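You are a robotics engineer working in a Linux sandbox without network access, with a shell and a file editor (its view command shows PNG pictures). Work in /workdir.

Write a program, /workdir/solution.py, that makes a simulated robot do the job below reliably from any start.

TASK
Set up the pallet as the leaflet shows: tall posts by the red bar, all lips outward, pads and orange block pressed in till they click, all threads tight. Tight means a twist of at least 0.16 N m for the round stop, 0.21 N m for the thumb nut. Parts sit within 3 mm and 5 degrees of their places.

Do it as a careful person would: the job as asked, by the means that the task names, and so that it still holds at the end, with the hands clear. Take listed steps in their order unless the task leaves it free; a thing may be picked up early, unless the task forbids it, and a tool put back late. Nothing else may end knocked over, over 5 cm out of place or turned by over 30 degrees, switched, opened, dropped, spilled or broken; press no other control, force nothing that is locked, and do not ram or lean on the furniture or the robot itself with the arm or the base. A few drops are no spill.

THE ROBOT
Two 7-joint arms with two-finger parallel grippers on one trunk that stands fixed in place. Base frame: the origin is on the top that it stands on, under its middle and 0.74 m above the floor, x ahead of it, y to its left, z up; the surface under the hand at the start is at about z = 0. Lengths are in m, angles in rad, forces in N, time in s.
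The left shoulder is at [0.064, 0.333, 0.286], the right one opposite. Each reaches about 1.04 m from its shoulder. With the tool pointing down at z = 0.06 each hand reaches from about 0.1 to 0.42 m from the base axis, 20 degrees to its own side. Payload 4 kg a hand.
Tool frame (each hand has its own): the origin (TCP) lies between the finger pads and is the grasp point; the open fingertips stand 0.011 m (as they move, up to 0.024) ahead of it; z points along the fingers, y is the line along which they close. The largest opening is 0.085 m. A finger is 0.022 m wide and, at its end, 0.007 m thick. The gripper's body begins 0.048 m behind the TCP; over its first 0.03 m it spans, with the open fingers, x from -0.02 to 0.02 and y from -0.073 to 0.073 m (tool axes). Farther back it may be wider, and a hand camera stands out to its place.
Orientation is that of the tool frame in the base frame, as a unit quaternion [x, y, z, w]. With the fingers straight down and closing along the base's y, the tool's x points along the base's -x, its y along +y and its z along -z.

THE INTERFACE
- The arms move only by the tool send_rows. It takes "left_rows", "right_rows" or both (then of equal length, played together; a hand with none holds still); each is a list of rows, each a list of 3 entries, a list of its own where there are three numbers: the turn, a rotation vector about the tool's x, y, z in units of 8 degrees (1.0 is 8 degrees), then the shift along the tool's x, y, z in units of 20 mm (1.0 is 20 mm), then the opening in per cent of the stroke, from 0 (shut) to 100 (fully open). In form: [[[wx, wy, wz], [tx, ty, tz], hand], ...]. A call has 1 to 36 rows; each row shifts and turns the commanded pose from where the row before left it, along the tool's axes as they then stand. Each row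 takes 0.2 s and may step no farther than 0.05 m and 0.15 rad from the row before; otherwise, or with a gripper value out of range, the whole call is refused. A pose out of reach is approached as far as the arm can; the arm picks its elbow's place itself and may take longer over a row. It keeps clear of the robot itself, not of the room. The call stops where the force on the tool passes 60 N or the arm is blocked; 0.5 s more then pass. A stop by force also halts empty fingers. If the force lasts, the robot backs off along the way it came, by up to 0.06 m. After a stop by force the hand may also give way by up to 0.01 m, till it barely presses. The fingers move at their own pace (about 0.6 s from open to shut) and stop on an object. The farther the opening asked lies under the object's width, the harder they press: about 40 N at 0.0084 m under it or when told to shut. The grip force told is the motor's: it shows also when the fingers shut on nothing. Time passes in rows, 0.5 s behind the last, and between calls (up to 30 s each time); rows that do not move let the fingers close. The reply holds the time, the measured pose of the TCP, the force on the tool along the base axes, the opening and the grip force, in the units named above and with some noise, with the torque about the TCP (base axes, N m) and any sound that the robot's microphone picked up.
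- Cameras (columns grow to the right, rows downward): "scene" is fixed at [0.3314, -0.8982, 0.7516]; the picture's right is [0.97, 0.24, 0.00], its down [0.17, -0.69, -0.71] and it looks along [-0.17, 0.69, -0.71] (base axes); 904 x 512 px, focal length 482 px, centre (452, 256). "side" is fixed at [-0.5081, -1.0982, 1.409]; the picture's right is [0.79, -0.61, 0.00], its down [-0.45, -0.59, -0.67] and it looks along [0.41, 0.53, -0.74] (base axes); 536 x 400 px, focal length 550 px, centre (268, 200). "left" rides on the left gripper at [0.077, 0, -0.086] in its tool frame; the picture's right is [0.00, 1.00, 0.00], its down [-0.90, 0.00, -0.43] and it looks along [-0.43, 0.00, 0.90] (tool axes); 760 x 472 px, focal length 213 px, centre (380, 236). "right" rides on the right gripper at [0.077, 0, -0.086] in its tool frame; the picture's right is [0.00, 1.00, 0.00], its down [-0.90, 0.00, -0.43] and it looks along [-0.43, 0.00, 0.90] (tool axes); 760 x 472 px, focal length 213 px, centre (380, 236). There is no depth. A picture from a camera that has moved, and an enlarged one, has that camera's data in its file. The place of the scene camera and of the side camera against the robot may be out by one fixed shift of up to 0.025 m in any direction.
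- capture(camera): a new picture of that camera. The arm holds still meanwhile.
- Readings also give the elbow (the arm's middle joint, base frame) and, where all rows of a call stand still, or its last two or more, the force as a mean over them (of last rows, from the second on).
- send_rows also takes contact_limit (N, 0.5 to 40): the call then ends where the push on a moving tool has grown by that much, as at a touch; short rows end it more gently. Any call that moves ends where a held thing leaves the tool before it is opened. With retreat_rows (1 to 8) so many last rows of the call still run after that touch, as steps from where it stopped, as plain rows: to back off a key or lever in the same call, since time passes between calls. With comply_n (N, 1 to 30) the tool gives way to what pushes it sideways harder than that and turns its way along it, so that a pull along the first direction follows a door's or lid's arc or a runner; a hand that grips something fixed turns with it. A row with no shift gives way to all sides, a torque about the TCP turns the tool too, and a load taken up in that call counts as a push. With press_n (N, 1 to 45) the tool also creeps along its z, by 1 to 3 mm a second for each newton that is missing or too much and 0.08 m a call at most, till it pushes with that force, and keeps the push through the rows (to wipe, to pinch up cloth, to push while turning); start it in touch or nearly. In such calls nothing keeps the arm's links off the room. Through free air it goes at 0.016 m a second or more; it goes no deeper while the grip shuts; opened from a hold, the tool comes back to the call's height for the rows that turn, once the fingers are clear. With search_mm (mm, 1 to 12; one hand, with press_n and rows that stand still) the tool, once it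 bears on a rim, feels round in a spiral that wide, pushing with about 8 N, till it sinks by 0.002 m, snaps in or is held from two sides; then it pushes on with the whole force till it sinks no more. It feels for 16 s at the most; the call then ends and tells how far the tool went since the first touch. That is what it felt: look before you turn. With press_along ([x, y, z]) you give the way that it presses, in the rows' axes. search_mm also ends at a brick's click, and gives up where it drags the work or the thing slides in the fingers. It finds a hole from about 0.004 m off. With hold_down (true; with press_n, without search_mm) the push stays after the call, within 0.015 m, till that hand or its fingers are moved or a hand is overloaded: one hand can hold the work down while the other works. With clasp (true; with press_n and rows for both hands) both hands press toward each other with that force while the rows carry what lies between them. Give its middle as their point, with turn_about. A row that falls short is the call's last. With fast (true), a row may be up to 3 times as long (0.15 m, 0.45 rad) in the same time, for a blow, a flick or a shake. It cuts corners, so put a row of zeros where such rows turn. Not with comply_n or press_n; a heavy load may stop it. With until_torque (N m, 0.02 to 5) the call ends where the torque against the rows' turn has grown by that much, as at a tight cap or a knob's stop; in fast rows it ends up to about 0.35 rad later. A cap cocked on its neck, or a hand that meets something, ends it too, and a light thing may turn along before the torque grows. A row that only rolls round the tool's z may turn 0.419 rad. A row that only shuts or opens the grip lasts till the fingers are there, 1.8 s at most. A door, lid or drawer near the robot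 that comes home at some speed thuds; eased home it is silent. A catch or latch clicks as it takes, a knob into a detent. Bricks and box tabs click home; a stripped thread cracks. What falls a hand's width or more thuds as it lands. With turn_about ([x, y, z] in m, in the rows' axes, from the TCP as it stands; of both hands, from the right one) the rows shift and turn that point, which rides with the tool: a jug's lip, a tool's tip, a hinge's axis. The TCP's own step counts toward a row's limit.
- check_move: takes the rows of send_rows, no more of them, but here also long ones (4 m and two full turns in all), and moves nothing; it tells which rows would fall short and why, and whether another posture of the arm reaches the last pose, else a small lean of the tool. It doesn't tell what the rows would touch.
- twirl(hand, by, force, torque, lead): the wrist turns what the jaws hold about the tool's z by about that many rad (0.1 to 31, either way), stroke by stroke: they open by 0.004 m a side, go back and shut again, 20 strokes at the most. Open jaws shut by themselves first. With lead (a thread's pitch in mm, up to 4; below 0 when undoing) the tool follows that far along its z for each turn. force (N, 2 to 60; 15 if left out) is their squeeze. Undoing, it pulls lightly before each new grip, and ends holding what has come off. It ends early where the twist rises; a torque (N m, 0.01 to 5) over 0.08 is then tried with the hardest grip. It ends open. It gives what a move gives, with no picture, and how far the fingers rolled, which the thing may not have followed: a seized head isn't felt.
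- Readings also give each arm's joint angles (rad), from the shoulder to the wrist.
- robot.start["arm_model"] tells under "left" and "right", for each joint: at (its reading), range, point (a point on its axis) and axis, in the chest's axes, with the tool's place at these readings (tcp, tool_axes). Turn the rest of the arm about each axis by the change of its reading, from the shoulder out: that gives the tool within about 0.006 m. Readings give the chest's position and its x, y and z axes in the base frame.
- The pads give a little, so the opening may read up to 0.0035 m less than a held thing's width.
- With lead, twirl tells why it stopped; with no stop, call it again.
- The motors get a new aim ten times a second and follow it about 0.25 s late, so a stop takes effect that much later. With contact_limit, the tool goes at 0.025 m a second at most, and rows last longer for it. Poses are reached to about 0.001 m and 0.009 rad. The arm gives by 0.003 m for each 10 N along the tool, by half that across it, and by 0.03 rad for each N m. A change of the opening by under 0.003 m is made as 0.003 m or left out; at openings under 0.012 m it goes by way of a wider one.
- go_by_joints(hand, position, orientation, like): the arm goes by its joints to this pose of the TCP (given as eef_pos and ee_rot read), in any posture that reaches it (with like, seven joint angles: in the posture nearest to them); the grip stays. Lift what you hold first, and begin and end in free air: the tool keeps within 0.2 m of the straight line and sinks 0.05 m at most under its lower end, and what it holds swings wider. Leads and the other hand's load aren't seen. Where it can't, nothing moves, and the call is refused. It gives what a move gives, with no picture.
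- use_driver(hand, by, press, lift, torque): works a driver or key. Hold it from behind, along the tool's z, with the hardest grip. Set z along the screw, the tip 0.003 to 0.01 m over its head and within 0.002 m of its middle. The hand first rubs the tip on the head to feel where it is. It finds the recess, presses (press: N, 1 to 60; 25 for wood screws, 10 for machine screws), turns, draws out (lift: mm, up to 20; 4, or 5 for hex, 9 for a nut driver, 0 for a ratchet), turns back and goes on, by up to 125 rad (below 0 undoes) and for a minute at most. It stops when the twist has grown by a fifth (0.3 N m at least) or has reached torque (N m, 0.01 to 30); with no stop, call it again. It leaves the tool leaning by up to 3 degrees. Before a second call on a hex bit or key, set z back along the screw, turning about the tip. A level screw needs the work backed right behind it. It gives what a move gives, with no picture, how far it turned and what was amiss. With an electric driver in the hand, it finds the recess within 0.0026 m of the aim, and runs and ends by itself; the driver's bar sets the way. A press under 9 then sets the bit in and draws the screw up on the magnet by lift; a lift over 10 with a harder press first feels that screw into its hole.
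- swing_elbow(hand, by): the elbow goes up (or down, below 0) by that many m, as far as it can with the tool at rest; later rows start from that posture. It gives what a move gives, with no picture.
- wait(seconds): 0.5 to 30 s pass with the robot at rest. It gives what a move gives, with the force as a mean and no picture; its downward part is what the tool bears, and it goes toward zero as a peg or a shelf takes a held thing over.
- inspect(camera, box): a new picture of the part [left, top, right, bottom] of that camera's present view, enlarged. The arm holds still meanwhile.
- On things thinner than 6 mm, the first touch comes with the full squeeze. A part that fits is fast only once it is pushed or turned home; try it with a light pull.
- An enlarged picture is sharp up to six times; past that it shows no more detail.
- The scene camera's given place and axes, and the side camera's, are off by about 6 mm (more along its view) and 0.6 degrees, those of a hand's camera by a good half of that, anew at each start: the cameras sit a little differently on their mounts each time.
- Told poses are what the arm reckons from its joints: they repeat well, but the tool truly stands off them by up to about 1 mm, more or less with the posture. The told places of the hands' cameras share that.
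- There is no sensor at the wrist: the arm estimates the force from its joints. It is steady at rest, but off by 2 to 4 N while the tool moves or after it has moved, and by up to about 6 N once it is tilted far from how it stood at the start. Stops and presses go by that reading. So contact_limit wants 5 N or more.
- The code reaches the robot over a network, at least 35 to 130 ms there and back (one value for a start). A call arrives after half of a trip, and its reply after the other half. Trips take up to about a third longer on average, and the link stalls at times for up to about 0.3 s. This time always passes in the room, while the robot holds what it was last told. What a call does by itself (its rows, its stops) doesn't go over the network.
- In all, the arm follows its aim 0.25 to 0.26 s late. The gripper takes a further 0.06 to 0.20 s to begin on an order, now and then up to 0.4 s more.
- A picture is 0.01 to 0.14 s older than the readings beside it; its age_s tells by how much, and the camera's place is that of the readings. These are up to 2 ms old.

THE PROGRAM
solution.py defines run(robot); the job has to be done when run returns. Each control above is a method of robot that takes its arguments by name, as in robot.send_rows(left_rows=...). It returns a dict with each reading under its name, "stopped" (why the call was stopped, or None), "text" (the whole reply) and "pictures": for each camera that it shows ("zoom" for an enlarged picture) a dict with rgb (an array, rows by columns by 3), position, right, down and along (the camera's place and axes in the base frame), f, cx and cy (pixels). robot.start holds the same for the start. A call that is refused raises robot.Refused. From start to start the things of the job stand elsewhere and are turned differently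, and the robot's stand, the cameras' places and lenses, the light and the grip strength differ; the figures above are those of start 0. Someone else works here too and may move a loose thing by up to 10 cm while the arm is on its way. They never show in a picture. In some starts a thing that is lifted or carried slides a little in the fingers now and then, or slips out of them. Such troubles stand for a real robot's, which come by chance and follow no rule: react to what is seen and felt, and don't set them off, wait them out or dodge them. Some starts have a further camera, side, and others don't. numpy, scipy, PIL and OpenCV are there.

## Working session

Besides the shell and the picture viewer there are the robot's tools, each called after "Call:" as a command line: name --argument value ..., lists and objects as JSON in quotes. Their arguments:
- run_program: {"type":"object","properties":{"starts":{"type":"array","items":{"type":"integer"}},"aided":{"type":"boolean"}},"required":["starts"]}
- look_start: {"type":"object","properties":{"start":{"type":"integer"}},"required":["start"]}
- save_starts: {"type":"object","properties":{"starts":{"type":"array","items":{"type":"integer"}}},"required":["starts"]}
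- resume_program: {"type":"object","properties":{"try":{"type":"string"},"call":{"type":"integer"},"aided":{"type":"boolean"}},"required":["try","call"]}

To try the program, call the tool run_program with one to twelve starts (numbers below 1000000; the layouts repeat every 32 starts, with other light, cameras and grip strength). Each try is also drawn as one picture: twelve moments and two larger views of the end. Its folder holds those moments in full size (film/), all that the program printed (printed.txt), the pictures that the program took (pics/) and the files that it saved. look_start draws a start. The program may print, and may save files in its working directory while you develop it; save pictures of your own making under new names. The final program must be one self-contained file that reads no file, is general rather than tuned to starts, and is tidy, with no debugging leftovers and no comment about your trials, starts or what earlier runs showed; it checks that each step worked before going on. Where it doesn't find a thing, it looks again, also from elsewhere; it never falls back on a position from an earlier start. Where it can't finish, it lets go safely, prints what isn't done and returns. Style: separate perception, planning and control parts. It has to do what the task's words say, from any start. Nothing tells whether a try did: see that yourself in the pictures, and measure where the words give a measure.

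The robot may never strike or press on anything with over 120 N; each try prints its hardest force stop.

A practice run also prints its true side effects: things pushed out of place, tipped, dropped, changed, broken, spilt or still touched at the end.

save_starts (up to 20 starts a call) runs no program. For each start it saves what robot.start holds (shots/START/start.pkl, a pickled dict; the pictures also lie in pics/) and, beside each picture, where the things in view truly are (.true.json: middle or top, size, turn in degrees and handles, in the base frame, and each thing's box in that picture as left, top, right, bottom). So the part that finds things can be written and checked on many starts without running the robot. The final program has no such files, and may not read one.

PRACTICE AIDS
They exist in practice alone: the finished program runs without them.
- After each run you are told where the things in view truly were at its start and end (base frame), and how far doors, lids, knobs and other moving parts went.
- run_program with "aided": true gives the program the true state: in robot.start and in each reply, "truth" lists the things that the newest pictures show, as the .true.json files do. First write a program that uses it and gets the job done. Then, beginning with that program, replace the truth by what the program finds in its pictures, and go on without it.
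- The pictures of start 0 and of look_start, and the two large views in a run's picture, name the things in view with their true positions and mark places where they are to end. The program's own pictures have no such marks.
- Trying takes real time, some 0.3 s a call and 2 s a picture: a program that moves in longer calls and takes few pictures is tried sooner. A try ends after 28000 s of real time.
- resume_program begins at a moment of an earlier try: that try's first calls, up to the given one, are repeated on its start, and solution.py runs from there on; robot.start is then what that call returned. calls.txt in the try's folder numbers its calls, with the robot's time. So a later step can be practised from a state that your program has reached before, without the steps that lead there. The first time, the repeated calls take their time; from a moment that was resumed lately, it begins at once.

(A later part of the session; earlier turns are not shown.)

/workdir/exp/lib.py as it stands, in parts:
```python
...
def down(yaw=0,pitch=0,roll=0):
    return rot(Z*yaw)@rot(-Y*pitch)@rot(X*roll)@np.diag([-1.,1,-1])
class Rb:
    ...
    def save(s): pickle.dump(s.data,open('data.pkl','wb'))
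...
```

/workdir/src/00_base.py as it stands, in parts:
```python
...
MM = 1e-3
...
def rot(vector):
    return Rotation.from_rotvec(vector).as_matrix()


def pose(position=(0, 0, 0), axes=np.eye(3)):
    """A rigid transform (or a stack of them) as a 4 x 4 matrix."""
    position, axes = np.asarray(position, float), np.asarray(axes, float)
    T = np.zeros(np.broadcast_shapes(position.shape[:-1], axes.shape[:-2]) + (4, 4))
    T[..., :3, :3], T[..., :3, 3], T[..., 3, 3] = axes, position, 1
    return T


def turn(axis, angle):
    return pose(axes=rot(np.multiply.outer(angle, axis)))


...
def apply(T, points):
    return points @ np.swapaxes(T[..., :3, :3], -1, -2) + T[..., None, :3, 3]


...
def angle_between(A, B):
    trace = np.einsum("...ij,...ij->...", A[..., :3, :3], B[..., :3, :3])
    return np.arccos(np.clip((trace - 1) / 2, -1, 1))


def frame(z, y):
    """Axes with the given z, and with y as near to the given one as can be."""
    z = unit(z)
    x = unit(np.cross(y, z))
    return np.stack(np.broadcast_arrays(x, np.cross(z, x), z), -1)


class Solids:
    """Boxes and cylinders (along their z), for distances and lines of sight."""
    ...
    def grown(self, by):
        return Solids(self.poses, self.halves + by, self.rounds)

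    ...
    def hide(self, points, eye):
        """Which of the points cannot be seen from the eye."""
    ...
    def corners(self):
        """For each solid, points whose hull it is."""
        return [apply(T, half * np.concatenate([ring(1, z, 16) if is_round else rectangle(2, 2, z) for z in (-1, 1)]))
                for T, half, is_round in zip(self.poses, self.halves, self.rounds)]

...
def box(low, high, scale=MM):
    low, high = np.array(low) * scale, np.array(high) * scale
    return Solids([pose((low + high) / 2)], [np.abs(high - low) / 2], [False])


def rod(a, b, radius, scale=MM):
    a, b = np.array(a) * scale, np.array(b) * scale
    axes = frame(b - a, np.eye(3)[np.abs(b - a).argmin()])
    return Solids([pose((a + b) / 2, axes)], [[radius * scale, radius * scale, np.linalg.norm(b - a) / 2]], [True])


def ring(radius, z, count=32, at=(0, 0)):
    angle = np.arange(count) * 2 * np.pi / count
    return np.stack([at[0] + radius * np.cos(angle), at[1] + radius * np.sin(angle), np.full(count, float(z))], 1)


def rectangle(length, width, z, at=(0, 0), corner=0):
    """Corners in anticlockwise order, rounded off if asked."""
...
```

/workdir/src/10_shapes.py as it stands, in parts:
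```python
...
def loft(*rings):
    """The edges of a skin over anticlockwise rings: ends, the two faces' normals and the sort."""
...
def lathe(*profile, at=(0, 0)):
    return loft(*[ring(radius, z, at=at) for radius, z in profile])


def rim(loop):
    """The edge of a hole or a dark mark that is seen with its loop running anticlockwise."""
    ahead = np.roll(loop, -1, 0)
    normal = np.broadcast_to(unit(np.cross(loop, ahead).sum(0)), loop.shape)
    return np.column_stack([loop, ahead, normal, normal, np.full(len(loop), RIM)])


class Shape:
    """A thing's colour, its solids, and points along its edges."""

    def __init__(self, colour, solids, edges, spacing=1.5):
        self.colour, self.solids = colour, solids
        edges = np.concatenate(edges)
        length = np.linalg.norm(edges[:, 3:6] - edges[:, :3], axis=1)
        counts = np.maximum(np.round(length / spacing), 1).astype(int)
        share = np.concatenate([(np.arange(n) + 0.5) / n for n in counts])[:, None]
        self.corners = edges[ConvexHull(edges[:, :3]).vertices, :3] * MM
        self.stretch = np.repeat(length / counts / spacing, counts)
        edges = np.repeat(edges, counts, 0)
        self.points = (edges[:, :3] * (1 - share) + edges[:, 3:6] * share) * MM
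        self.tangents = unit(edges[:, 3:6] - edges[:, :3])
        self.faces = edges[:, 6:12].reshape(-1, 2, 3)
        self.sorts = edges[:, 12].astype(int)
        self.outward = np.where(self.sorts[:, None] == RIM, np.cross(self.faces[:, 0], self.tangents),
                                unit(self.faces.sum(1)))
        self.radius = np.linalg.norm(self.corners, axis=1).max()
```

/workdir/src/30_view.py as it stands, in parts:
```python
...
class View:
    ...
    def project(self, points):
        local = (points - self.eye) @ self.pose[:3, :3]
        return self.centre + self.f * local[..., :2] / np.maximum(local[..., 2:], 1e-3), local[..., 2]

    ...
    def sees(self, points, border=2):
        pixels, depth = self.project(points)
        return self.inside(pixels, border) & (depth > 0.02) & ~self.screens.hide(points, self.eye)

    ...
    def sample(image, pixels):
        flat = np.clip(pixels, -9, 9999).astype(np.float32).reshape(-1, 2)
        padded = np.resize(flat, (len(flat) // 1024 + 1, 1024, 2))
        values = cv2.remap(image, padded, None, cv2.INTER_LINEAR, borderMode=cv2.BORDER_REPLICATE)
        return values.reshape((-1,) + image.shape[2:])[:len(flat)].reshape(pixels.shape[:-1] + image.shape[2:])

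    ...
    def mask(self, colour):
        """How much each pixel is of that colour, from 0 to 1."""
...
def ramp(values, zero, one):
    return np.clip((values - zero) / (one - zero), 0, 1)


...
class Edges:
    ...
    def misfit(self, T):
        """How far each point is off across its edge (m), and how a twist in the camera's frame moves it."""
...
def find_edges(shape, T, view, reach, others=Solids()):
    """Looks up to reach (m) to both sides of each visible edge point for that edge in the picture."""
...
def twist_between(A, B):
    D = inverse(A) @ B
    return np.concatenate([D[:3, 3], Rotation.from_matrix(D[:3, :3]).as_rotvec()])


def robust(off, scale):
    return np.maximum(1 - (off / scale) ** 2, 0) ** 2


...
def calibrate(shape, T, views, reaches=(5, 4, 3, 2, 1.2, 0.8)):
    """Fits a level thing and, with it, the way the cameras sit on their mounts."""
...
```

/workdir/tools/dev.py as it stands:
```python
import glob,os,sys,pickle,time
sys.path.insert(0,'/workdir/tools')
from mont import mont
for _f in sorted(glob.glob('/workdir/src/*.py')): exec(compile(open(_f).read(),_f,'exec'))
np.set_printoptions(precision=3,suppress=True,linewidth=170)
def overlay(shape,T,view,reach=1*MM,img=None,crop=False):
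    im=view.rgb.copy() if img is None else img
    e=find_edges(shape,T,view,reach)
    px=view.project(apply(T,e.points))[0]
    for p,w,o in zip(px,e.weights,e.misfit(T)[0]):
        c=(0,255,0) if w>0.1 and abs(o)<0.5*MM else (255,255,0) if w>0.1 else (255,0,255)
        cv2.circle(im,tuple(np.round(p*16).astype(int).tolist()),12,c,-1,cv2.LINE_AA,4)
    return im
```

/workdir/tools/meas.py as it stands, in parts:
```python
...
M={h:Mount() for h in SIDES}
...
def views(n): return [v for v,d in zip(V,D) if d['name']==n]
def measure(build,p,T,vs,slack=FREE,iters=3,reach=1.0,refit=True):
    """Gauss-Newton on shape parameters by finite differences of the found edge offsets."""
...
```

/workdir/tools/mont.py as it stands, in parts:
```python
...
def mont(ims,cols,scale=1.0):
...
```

```bash
cd /workdir; cat > src/31_locate.py <<'E'


class Patch:
    """A small picture, aimed straight at a place, of how well each pixel speaks for a colour."""

    def __init__(self, view, shape, place, play, alike, cells=14):
        self.eye, self.cell = view.eye, shape.radius / cells
        self.axes = frame(place - view.eye, view.pose[:3, 1])
        self.range = np.linalg.norm(place - view.eye)
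        self.half, self.margin = cells + 3, int(play / self.cell) + 2
        steps = (np.arange(2 * (2 * (self.half + self.margin) + 1)) / 2 - self.half - self.margin - 0.25) * self.cell
        points = place + steps[None, :, None] * self.axes[:, 0] + steps[:, None, None] * self.axes[:, 1]
        pixels = view.project(points)[0]
        evidence = 2 * view.sample(view.mask(shape.colour), pixels) - 1
        flat = points.reshape(-1, 3)
        evidence[alike.hide(self.eye + 4 * (flat - self.eye), self.eye).reshape(evidence.shape) & (evidence > 0)] = 0
        evidence[~view.sees(flat).reshape(evidence.shape)] = 0
        self.evidence = cv2.resize(evidence, None, fx=0.5, fy=0.5, interpolation=cv2.INTER_AREA)

    def flat(self, points):
        local = (points - self.eye) @ self.axes
        return local[..., :2] / local[..., 2:] * self.range / self.cell

    def scores(self, hulls, shifts):
        """The evidence within the outline of the hulls, for each of the shifts of flat()."""
        stencil = np.zeros((2 * self.half + 1,) * 2, np.uint8)
        for hull in hulls:
            outline = cv2.convexHull(np.round((self.flat(hull) + self.half) * 16).astype(np.int32))
            cv2.fillConvexPoly(stencil, outline, 1, shift=4)
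        sums = cv2.matchTemplate(self.evidence, stencil.astype(np.float32), cv2.TM_CCORR)
        cell = np.clip(np.round(shifts).astype(int) + self.margin, 0, 2 * self.margin)
        return sums[cell[:, 1], cell[:, 0]] * self.cell ** 2


def likely_poses(shape, views, place, orientations, play, alike, count):
    """The poses near a place, among the given orientations, whose outlines take in most of the colour."""
    patches = [Patch(view, shape, place, 1.6 * play, alike) for view in views]
    steps = np.linspace(-play, play, 2 * min(int(play / patches[0].cell), 7) + 1)
    places = place + np.stack(np.meshgrid(steps, steps, steps), -1).reshape(-1, 3)
    shifts = [patch.flat(places) for patch in patches]
    hulls = [corners - shape.middle for corners in shape.solids.grown(-0.4 * patches[0].cell).corners()]
    found = []
    for R in orientations:
        turned = [hull @ R.T + place for hull in hulls]
        total = sum(patch.scores(turned, shift) for patch, shift in zip(patches, shifts))
        total[places[:, 2] + ((shape.corners - shape.middle) @ R[2]).min() < -2.5 * MM] = -1
        best = total.argmax()
        found.append((total[best], pose(places[best] - R @ shape.middle, R)))
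    poses = []
    for _, T in sorted(found, key=lambda item: -item[0]):
        if all(shape.difference(T, other)[1] > 0.45 for other in poses):
            poses.append(T)
        if len(poses) == count:
            break
    return poses


def agreement(shape, T, views, others=Solids()):
    """The share of a shape's visible edges that the views show where they should be."""
    shown = total = 0
    for view in views:
        grain = max(0.6 * MM, 1.2 * np.linalg.norm(T[:3, 3] - view.eye) / view.f)
        edges = find_edges(shape, T, view, min(1.5 * grain, 2 * MM), others)
        weight = edges.stretch * np.where(edges.outline, 1, 0.4)
        shown += (weight * ramp(edges.weights, 0.02, 0.15) * robust(edges.misfit(T)[0], 2 * grain)).sum()
        total += weight.sum()
    return shown / (total + 5)
E
python3 - <<'E'
s=open('/workdir/src/10_shapes.py').read()
s=s.replace('''    def __init__(self, colour, solids, edges, spacing=1.5):
        self.colour, self.solids = colour, solids
''','''    def __init__(self, colour, solids, edges, spacing=1.5, folds=1, flips=False):
        """folds: how often it looks the same in a turn about z (0: always); flips: also upside down."""
        self.colour, self.solids, self.folds, self.flips = colour, solids, folds, flips
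''')
s=s.replace('''        self.radius = np.linalg.norm(self.corners, axis=1).max()
''','''        self.middle = (self.corners.min(0) + self.corners.max(0)) / 2
        self.radius = np.linalg.norm(self.corners - self.middle, axis=1).max()

    def twins(self, count=24):
        """The turns that leave the shape as it is."""
        count = self.folds or count
        turns = turn(Z, np.arange(count) * 2 * np.pi / count)
        return np.concatenate([turns, turns @ turn(X, np.pi)]) if self.flips else turns

    def twin_near(self, T, other):
        """The same placing of the shape as T, with its axes as near as can be to those of the other."""
        twins = T @ self.twins(360)
        return twins[angle_between(twins, other).argmin()]

    def difference(self, T, other):
        """How far apart two placings are, and by what angle."""
        return (np.linalg.norm(apply(T, self.middle[None]) - apply(other, self.middle[None])),
                angle_between(T @ self.twins(72), other).min())
''')
open('/workdir/src/10_shapes.py','w').write(s)
E
cat > tools/meas2.py <<'E'
from meas import *
def deck(x1=-68,x2=52,y=56,s=20.4,sx=-8,sl=24.4,sw=10.4,L=-150,W=85,R=85,t=14,n=13):
    a=np.linspace(-np.pi/2,np.pi/2,n)
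    out=np.vstack([np.c_[150-R+R*np.cos(a),W*np.sin(a)],[[L,W],[L,-W]]])
    e=[loft(np.c_[out,np.full(len(out),-t)],np.c_[out,np.zeros(len(out))])]
    e+=[rim(rectangle(s,s,0,(x,k*y))) for x in (x1,x2) for k in(-1,1)]+[rim(rectangle(sl,sw,0,(sx,0)))]
    return Shape('cream',box((-150,-85,-t),(65,85,0))+rod((65,0,-t),(65,0,0),84.5),e,2.53)
for v,d in zip(V,D):
    v.told[:3,3]-=np.array({'left':[-0.542,0.502,0.801],'right':[1.091,-0.1,0.774]}[d['side']])*MM
TD=pose([0.29,0.1,0.026],rot(-Z*np.pi/2))
TD=calibrate(deck(),TD,views('deck'),(8,6,5,4,3,2,1.2,0.8,0.8))
def post(H=52,a=34,b=38,lt=8,lh=20,ly=19,ch=5,cv=6,s=20,sd=12,sc=1.5,hy=-3,hr=4.1):
    prof=np.array([(-b/2,0),(b/2,0),(b/2,H+lh),(b/2-lt+ch,H+lh),(b/2-lt,H+lh-cv),(b/2-lt,H),(-b/2,H)])
    e=[loft(np.c_[np.full(7,-a/2),prof],np.c_[np.full(7,a/2),prof]),loft(rectangle(s-2*sc,s-2*sc,-sd),rectangle(s,s,-sd+sc),rectangle(s,s,0)),rim(ring(hr,H,16,(0,hy)))]
    return Shape('cream',box((-17,-19,0),(17,19,H))+box((-17,11,H),(17,19,H+lh-cv))+box((-17,16,H),(17,19,H+lh))+box((-9.5,-9.5,-12),(9.5,9.5,0)),e,1.53)
def pad(R=9,h=10,c=1,r=4,d=8,e=1):
    return Shape('blue',rod((0,0,0),(0,0,9.5),9)+rod((0,0,-7.5),(0,0,0),3.9),[lathe((r-e,-d),(r,-d+e),(r,0),(R,0),(R,h-c),(R-c,h))],1.03,folds=0)
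def block(a=40,b=24,h=12,c=1.,r1=6,r2=4.6,tl=24,tw=10):
    return Shape('orange',box((-20,-12,0),(20,12,12))+box((-12,-5,-8),(12,5,0)),[loft(rectangle(a-2*c,b-2*c,0,corner=0.5),rectangle(a,b,c,corner=1.5),rectangle(a,b,h-c,corner=1.5),rectangle(a-2*c,b-2*c,h,corner=0.5)),loft(rectangle(tl,tw,-8),rectangle(tl,tw,0)),rim(ring(r1,h,24)),rim(ring(r2,h,24)[::-1])*np.r_[np.ones(6),-np.ones(6),1]],1.53,folds=2)
def bar(a=24,b=100,h=20,c=4,y=28,r=3.3):
    return Shape('red',box((-11.5,-49,-10),(11.5,49,10)),[loft(rectangle(a,b,-h/2,corner=c),rectangle(a,b,h/2,corner=c))]+[rim(ring(r,k*h/2,16,(0,j*y))[::k]) for k in(1,-1) for j in(1,-1)],1.53,folds=2,flips=True)
def stop(R=17.5,h=60,c=2,cz=2,r=4,r2=5):
    return Shape('cream',rod((0,0,-30),(0,0,28),17.5),[lathe((R,-h/2),(R,h/2-cz),(R-c,h/2)),rim(ring(r,-h/2,16)[::-1]),rim(ring(r2,h/2,16))],1.53,folds=0)
def nut(R=13.2,w=0.8,h=17,r=3):
    a=np.arange(54)*2*np.pi/54; o=(R+w*np.cos(9*a))[:,None]*np.c_[np.cos(a),np.sin(a)]
    return Shape('black',rod((0,0,-8.5),(0,0,8.5),13.2),[loft(np.c_[o,np.full(54,-h/2)],np.c_[o,np.full(54,h/2)]),rim(ring(r,h/2,16)),rim(ring(r,-h/2,16)[::-1])],1.53,folds=9,flips=True)
def ors(ups,n=24):
    return [rot(Z*a)@frame(u,np.eye(3)[np.abs(u).argmin()]).T for u in np.array(ups,float) for a in np.arange(n)*2*np.pi/n]
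def loc(sh,vs,P,O):
    t=time.time();Ts=likely_poses(sh,vs,np.array(P),O,0.012,Solids(),4);t1=time.time()
    Ts=[fit(sh,T,vs) for T in Ts];sc=[agreement(sh,T,vs) for T in Ts]
    print('scores',np.array(sc),t1-t,time.time()-t1)
    return Ts[np.argmax(sc)]
import inspect
def defaults(f,skip=()): return {k:v.default for k,v in inspect.signature(f).parameters.items() if k not in skip}
if __name__=='__main__':
    print(TD[:3,3]*1e3,{h:twist_between(np.eye(4),m.error)*1e3 for h,m in M.items()})
    for v in views('deck'): print(twist_between(TD,fit(deck(),TD,[v],(1.5,1,0.7),LEVEL))[[0,1,2,5]]*1e3,end='')
    print()
    ims=[]
    for name,f,P,ups,skip in (('tall_lying',post,[0.436,0.387,0.017],[Z,X,-X,Y,-Y],('ly',)),('tall',post,[0.299,0.54,0.042],[Z,X,-X,Y,-Y],('ly',)),('bar',bar,[0.312,-0.151,0.024],[Z,X],()),('stop',stop,[0.404,-0.116,0.018],[X],()),('nut',nut,[0.42,-0.257,0.009],[Z],()),('block',block,[0.338,-0.417,0.01],[Z],()),('pad',pad,[0.153,-0.255,0.009],[Z,-Z],())):
        vs=views(name);T=loc(f(),vs,P,ors(ups))
        print(name); p,T=measure(f,defaults(f,skip),T,vs,reach=1.5,iters=4)
        print('agree',agreement(f(**p),T,vs))
        v=vs[1];Tv=fit(f(**p),T,[v],(1,0.7),slack=(0.0003,)*3+(0.003,)*3)
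        ims.append(overlay(f(**p),Tv,v)[:,100:660])
    mont(ims,3).save('view/a.png')
E
python3 tools/meas2.py
```

```text
[289.645  99.545  25.012] {'left': array([-0.941, -1.615,  5.762, -0.015,  7.365,  3.485]), 'right': array([-1.117, -4.047,  6.42 ,  1.058,  1.458,  1.422])}
[-0.172  0.257 -0.23   0.285][-0.567  0.025 -0.216  0.127][-0.104 -0.18   0.161 -0.007][-0.212  0.074  0.165 -0.18 ][ 0.119 -0.022  0.29   0.07 ][-0.055 -0.471  0.219 -0.086][-0.348 -0.397  0.037 -0.698][ 0.479  0.066 -0.068  2.192][ 0.725 -0.496 -0.196  1.176][1.681 0.54  0.528 0.963][-0.005  1.721  0.817  2.759][0.35  1.09  0.545 0.729][-0.078 -0.11   0.001 -1.915][-0.268  1.07  -0.205  1.323]
scores [0.492 0.658 0.752 0.57 ] 0.25038957595825195 0.19988203048706055
tall_lying
{'H': '52.16~0.06', 'a': '33.66~0.11', 'b': '38.05~0.05', 'lt': '9.70~0.08', 'lh': '19.88~0.08', 'ch': '4.86~0.16', 'cv': '6.69~0.25', 's': '20.01~0.07', 'sd': '12.10~0.07', 'sc': '1.75~0.12', 'hy': '-3.00~31.62', 'hr': '4.10~31.62'}
pose [408.968 396.406  14.559] [51.343 89.581 33.124]
agree 0.78934789759055
scores [0.69  0.458 0.258 0.344] 0.2477278709411621 0.19857001304626465
tall
{'H': '51.74~0.09', 'a': '33.85~0.05', 'b': '37.76~0.05', 'lt': '9.62~0.06', 'lh': '19.74~0.07', 'ch': '4.85~0.24', 'cv': '6.25~0.26', 's': '18.42~1.09', 'sd': '12.30~22.36', 'sc': '1.20~22.36', 'hy': '-3.11~0.06', 'hr': '4.36~0.04'}
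pose [300.169 541.386  10.262] [ -0.49   -0.138 148.59 ]
agree 0.7121225146572325
scores [0.921 0.566 0.094 0.122] 0.11736512184143066 0.1250298023223877
bar
{'a': '23.91~0.04', 'b': '99.45~0.10', 'h': '19.38~0.08', 'c': '4.06~0.12', 'y': '27.86~0.05', 'r': '3.62~0.03'}
pose [ 311.691 -151.076   23.535] [ 0.087 -0.45  86.415]
agree 0.984213660300665
scores [0.926 0.783 0.242 0.219] 0.1177971363067627 0.16405916213989258
stop
{'R': '17.43~0.02', 'h': '59.73~0.08', 'c': '2.41~0.14', 'cz': '2.20~0.11', 'r': '4.32~0.15', 'r2': '4.99~0.12'}
pose [ 403.502 -116.213   17.306] [-88.357 -81.466  43.542]
agree 0.9562353879298524
scores [0.458] 0.10691642761230469 0.06229662895202637
nut
{'R': '13.00~0.04', 'w': '0.43~0.06', 'h': '15.00~0.31', 'r': '3.37~31.62'}
pose [ 420.26  -257.205    8.774] [-3.436 -0.655 41.063]
agree 0.5202427922177691
scores [0.791 0.79  0.787 0.343] 0.09729719161987305 0.13373470306396484
block
{'a': '39.67~0.08', 'b': '23.76~0.10', 'h': '12.52~0.24', 'c': '1.98~0.28', 'r1': '6.59~0.03', 'r2': '5.03~0.04', 'tl': '24.00~31.62', 'tw': '10.00~31.62'}
pose [ 337.503 -417.498    7.577] [   0.205    0.016 -151.007]
agree 0.9646770883024692
scores [0.799 0.792] 0.047289371490478516 0.036524057388305664
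pad
{'R': '8.89~0.04', 'h': '10.11~22.36', 'c': '0.89~22.36', 'r': '4.01~0.08', 'd': '10.07~22.36', 'e': '3.86~22.36'}
pose [ 152.537 -255.915   10.173] [-179.804    1.536   71.798]
agree 0.8492861371739937
```

View /workdir/view/a.png

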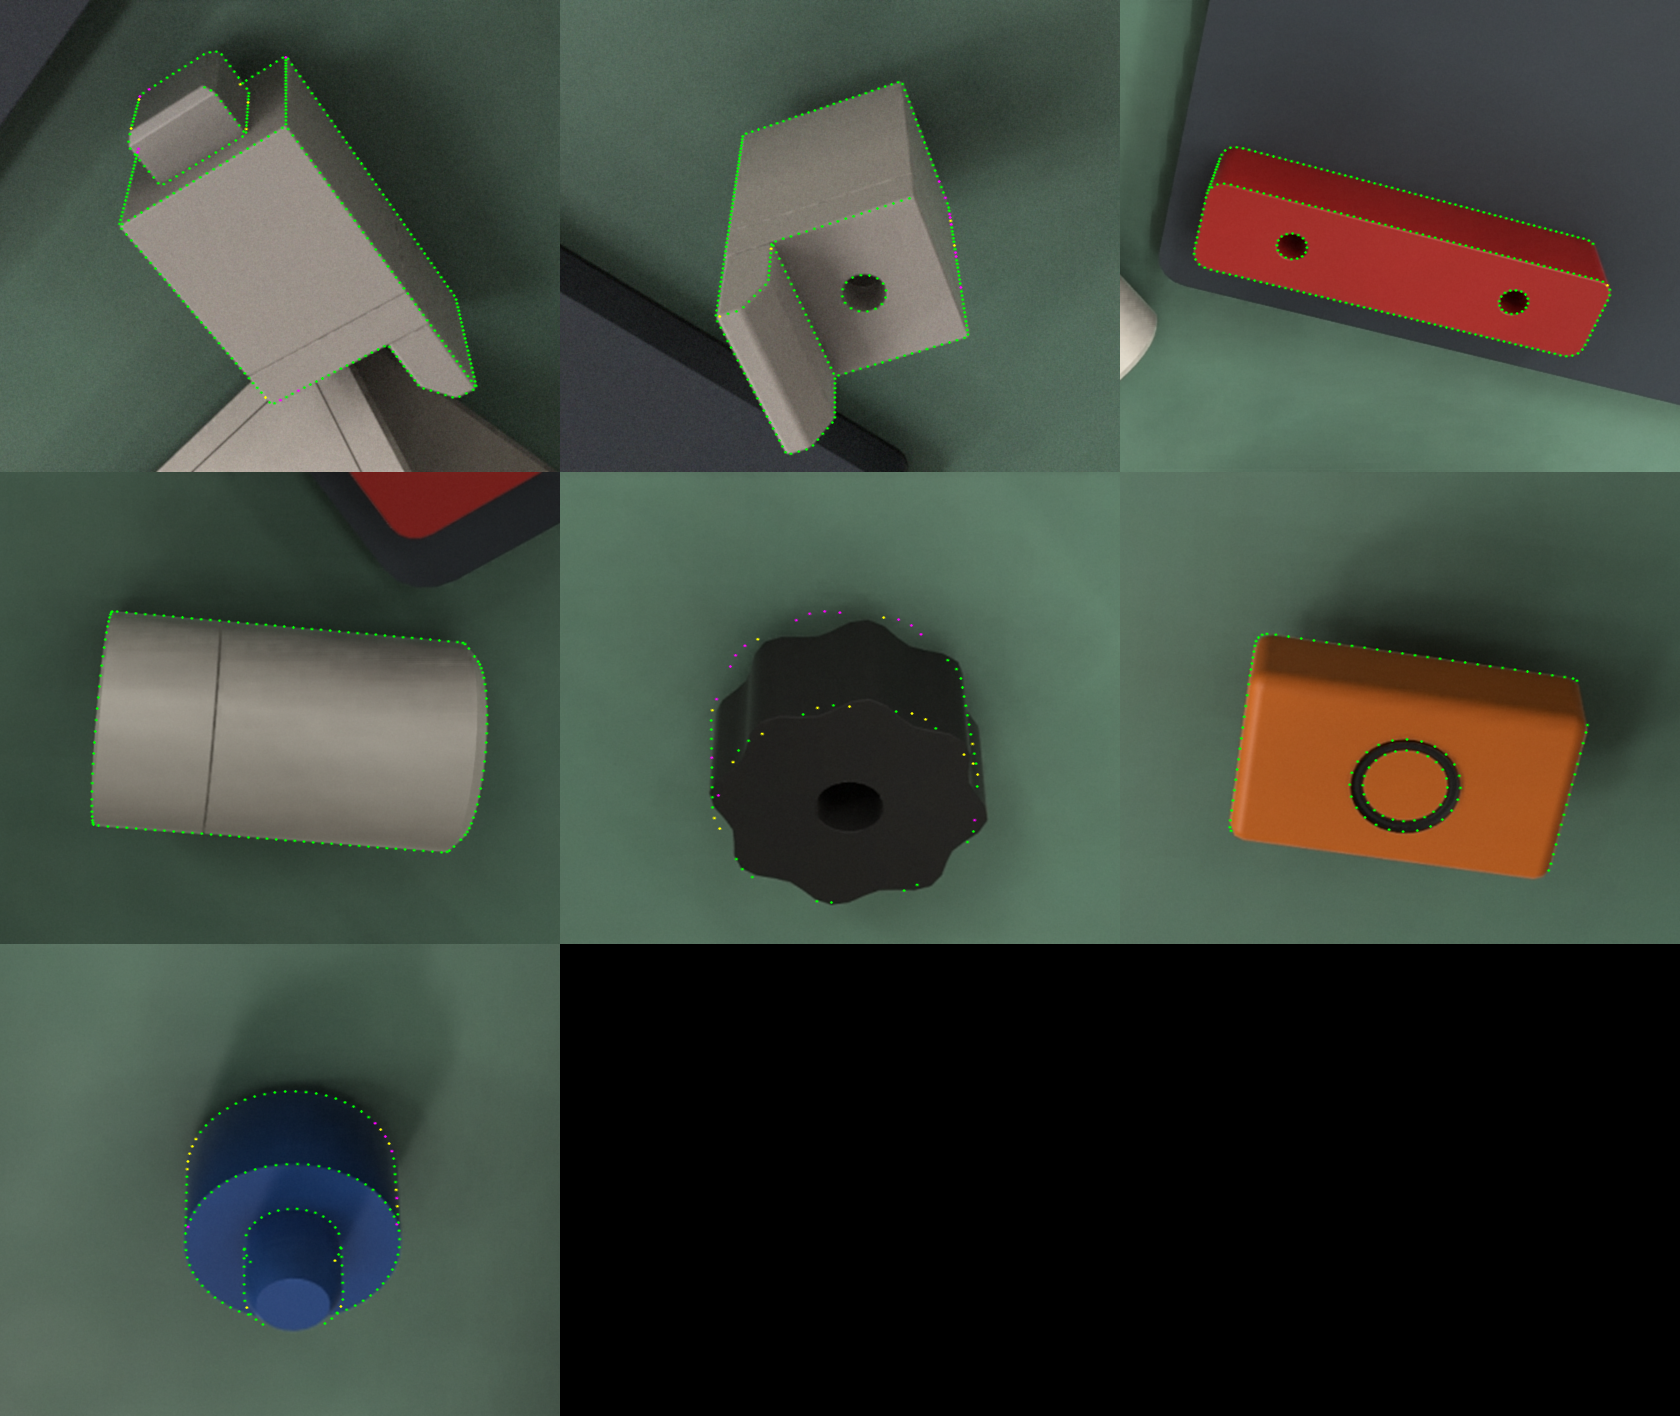

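```bash
cd /workdir && ls -la . src tools exp runs view 2>/dev/null | head -120 && wc -l src/*.py tools/*.py exp/*.py
```

```text
.:
total 56
drwxr-xr-x 10 agent agent  4096 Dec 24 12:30 .
drwxr-xr-x 22 root  root   4096 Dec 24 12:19 ..
drwxr-xr-x  2 agent agent  4096 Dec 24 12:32 exp
drwxr-xr-x  2 agent agent  4096 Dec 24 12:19 pics
drwxr-xr-x  6 agent agent  4096 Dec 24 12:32 runs
drwxr-xr-x 34 agent agent  4096 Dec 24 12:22 shots
-rw-r--r--  1 agent agent 11368 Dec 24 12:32 solution.py
drwxr-xr-x  2 agent agent  4096 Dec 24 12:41 src
drwxr-xr-x  3 agent agent  4096 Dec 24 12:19 start0
drwxr-xr-x  2 agent agent  4096 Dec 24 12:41 tools
drwxr-xr-x  2 agent agent  4096 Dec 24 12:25 view

exp:
total 20
drwxr-xr-x  2 agent agent 4096 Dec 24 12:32 .
drwxr-xr-x 10 agent agent 4096 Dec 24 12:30 ..
-rw-r--r--  1 agent agent 1283 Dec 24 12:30 e1.py
-rw-r--r--  1 agent agent 2134 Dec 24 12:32 e2.py
-rw-r--r--  1 agent agent 3256 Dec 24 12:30 lib.py

runs:
total 24
drwxr-xr-x  6 agent agent 4096 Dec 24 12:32 .
drwxr-xr-x 10 agent agent 4096 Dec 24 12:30 ..
drwxr-xr-x  4 agent agent 4096 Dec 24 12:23 003_start0
drwxr-xr-x  4 agent agent 4096 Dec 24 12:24 004_start0
drwxr-xr-x  4 agent agent 4096 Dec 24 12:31 005_start14
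drwxr-xr-x  4 agent agent 4096 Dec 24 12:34 006_start14

src:
total 44
drwxr-xr-x  2 agent agent  4096 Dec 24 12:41 .
drwxr-xr-x 10 agent agent  4096 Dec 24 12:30 ..
-rw-r--r--  1 agent agent  6654 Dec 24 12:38 00_base.py
-rw-r--r--  1 agent agent  3505 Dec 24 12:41 10_shapes.py
-rw-r--r--  1 agent agent  4309 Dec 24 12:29 20_kin.py
-rw-r--r--  1 agent agent 11927 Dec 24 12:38 30_view.py
-rw-r--r--  1 agent agent  3641 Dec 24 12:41 31_locate.py

tools:
total 48
drwxr-xr-x  2 agent agent 4096 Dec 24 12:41 .
drwxr-xr-x 10 agent agent 4096 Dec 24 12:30 ..
-rw-r--r--  1 agent agent  459 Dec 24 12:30 build.py
-rw-r--r--  1 agent agent  668 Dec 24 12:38 dev.py
-rw-r--r--  1 agent agent 2034 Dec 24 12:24 explib.py
-rw-r--r--  1 agent agent  233 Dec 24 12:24 m.py
-rw-r--r--  1 agent agent 2994 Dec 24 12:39 meas.py
-rw-r--r--  1 agent agent 4035 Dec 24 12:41 meas2.py
-rw-r--r--  1 agent agent  460 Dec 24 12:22 mont.py
-rw-r--r--  1 agent agent  785 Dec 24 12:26 ortho.py
-rw-r--r--  1 agent agent 1436 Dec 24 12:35 rect.py
-rw-r--r--  1 agent agent  289 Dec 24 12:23 truth.py

view:
total 14456
drwxr-xr-x  2 agent agent    4096 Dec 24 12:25 .
drwxr-xr-x 10 agent agent    4096 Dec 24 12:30 ..
-rw-r--r--  1 agent agent 2054842 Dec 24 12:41 a.png
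-rw-r--r--  1 agent agent 2155591 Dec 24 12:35 b.png
-rw-r--r--  1 agent agent 3474844 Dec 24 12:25 c.png
-rw-r--r--  1 agent agent 3462653 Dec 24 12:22 sc0.png
-rw-r--r--  1 agent agent 3635800 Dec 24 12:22 sc1.png
  168 src/00_base.py
   70 src/10_shapes.py
   80 src/20_kin.py
  248 src/30_view.py
   67 src/31_locate.py
    9 tools/build.py
   13 tools/dev.py
   47 tools/explib.py
    5 tools/m.py
   49 tools/meas.py
   47 tools/meas2.py
   10 tools/mont.py
   13 tools/ortho.py
   26 tools/rect.py
    7 tools/truth.py
   20 exp/e1.py
   35 exp/e2.py
   51 exp/lib.py
  965 total
```

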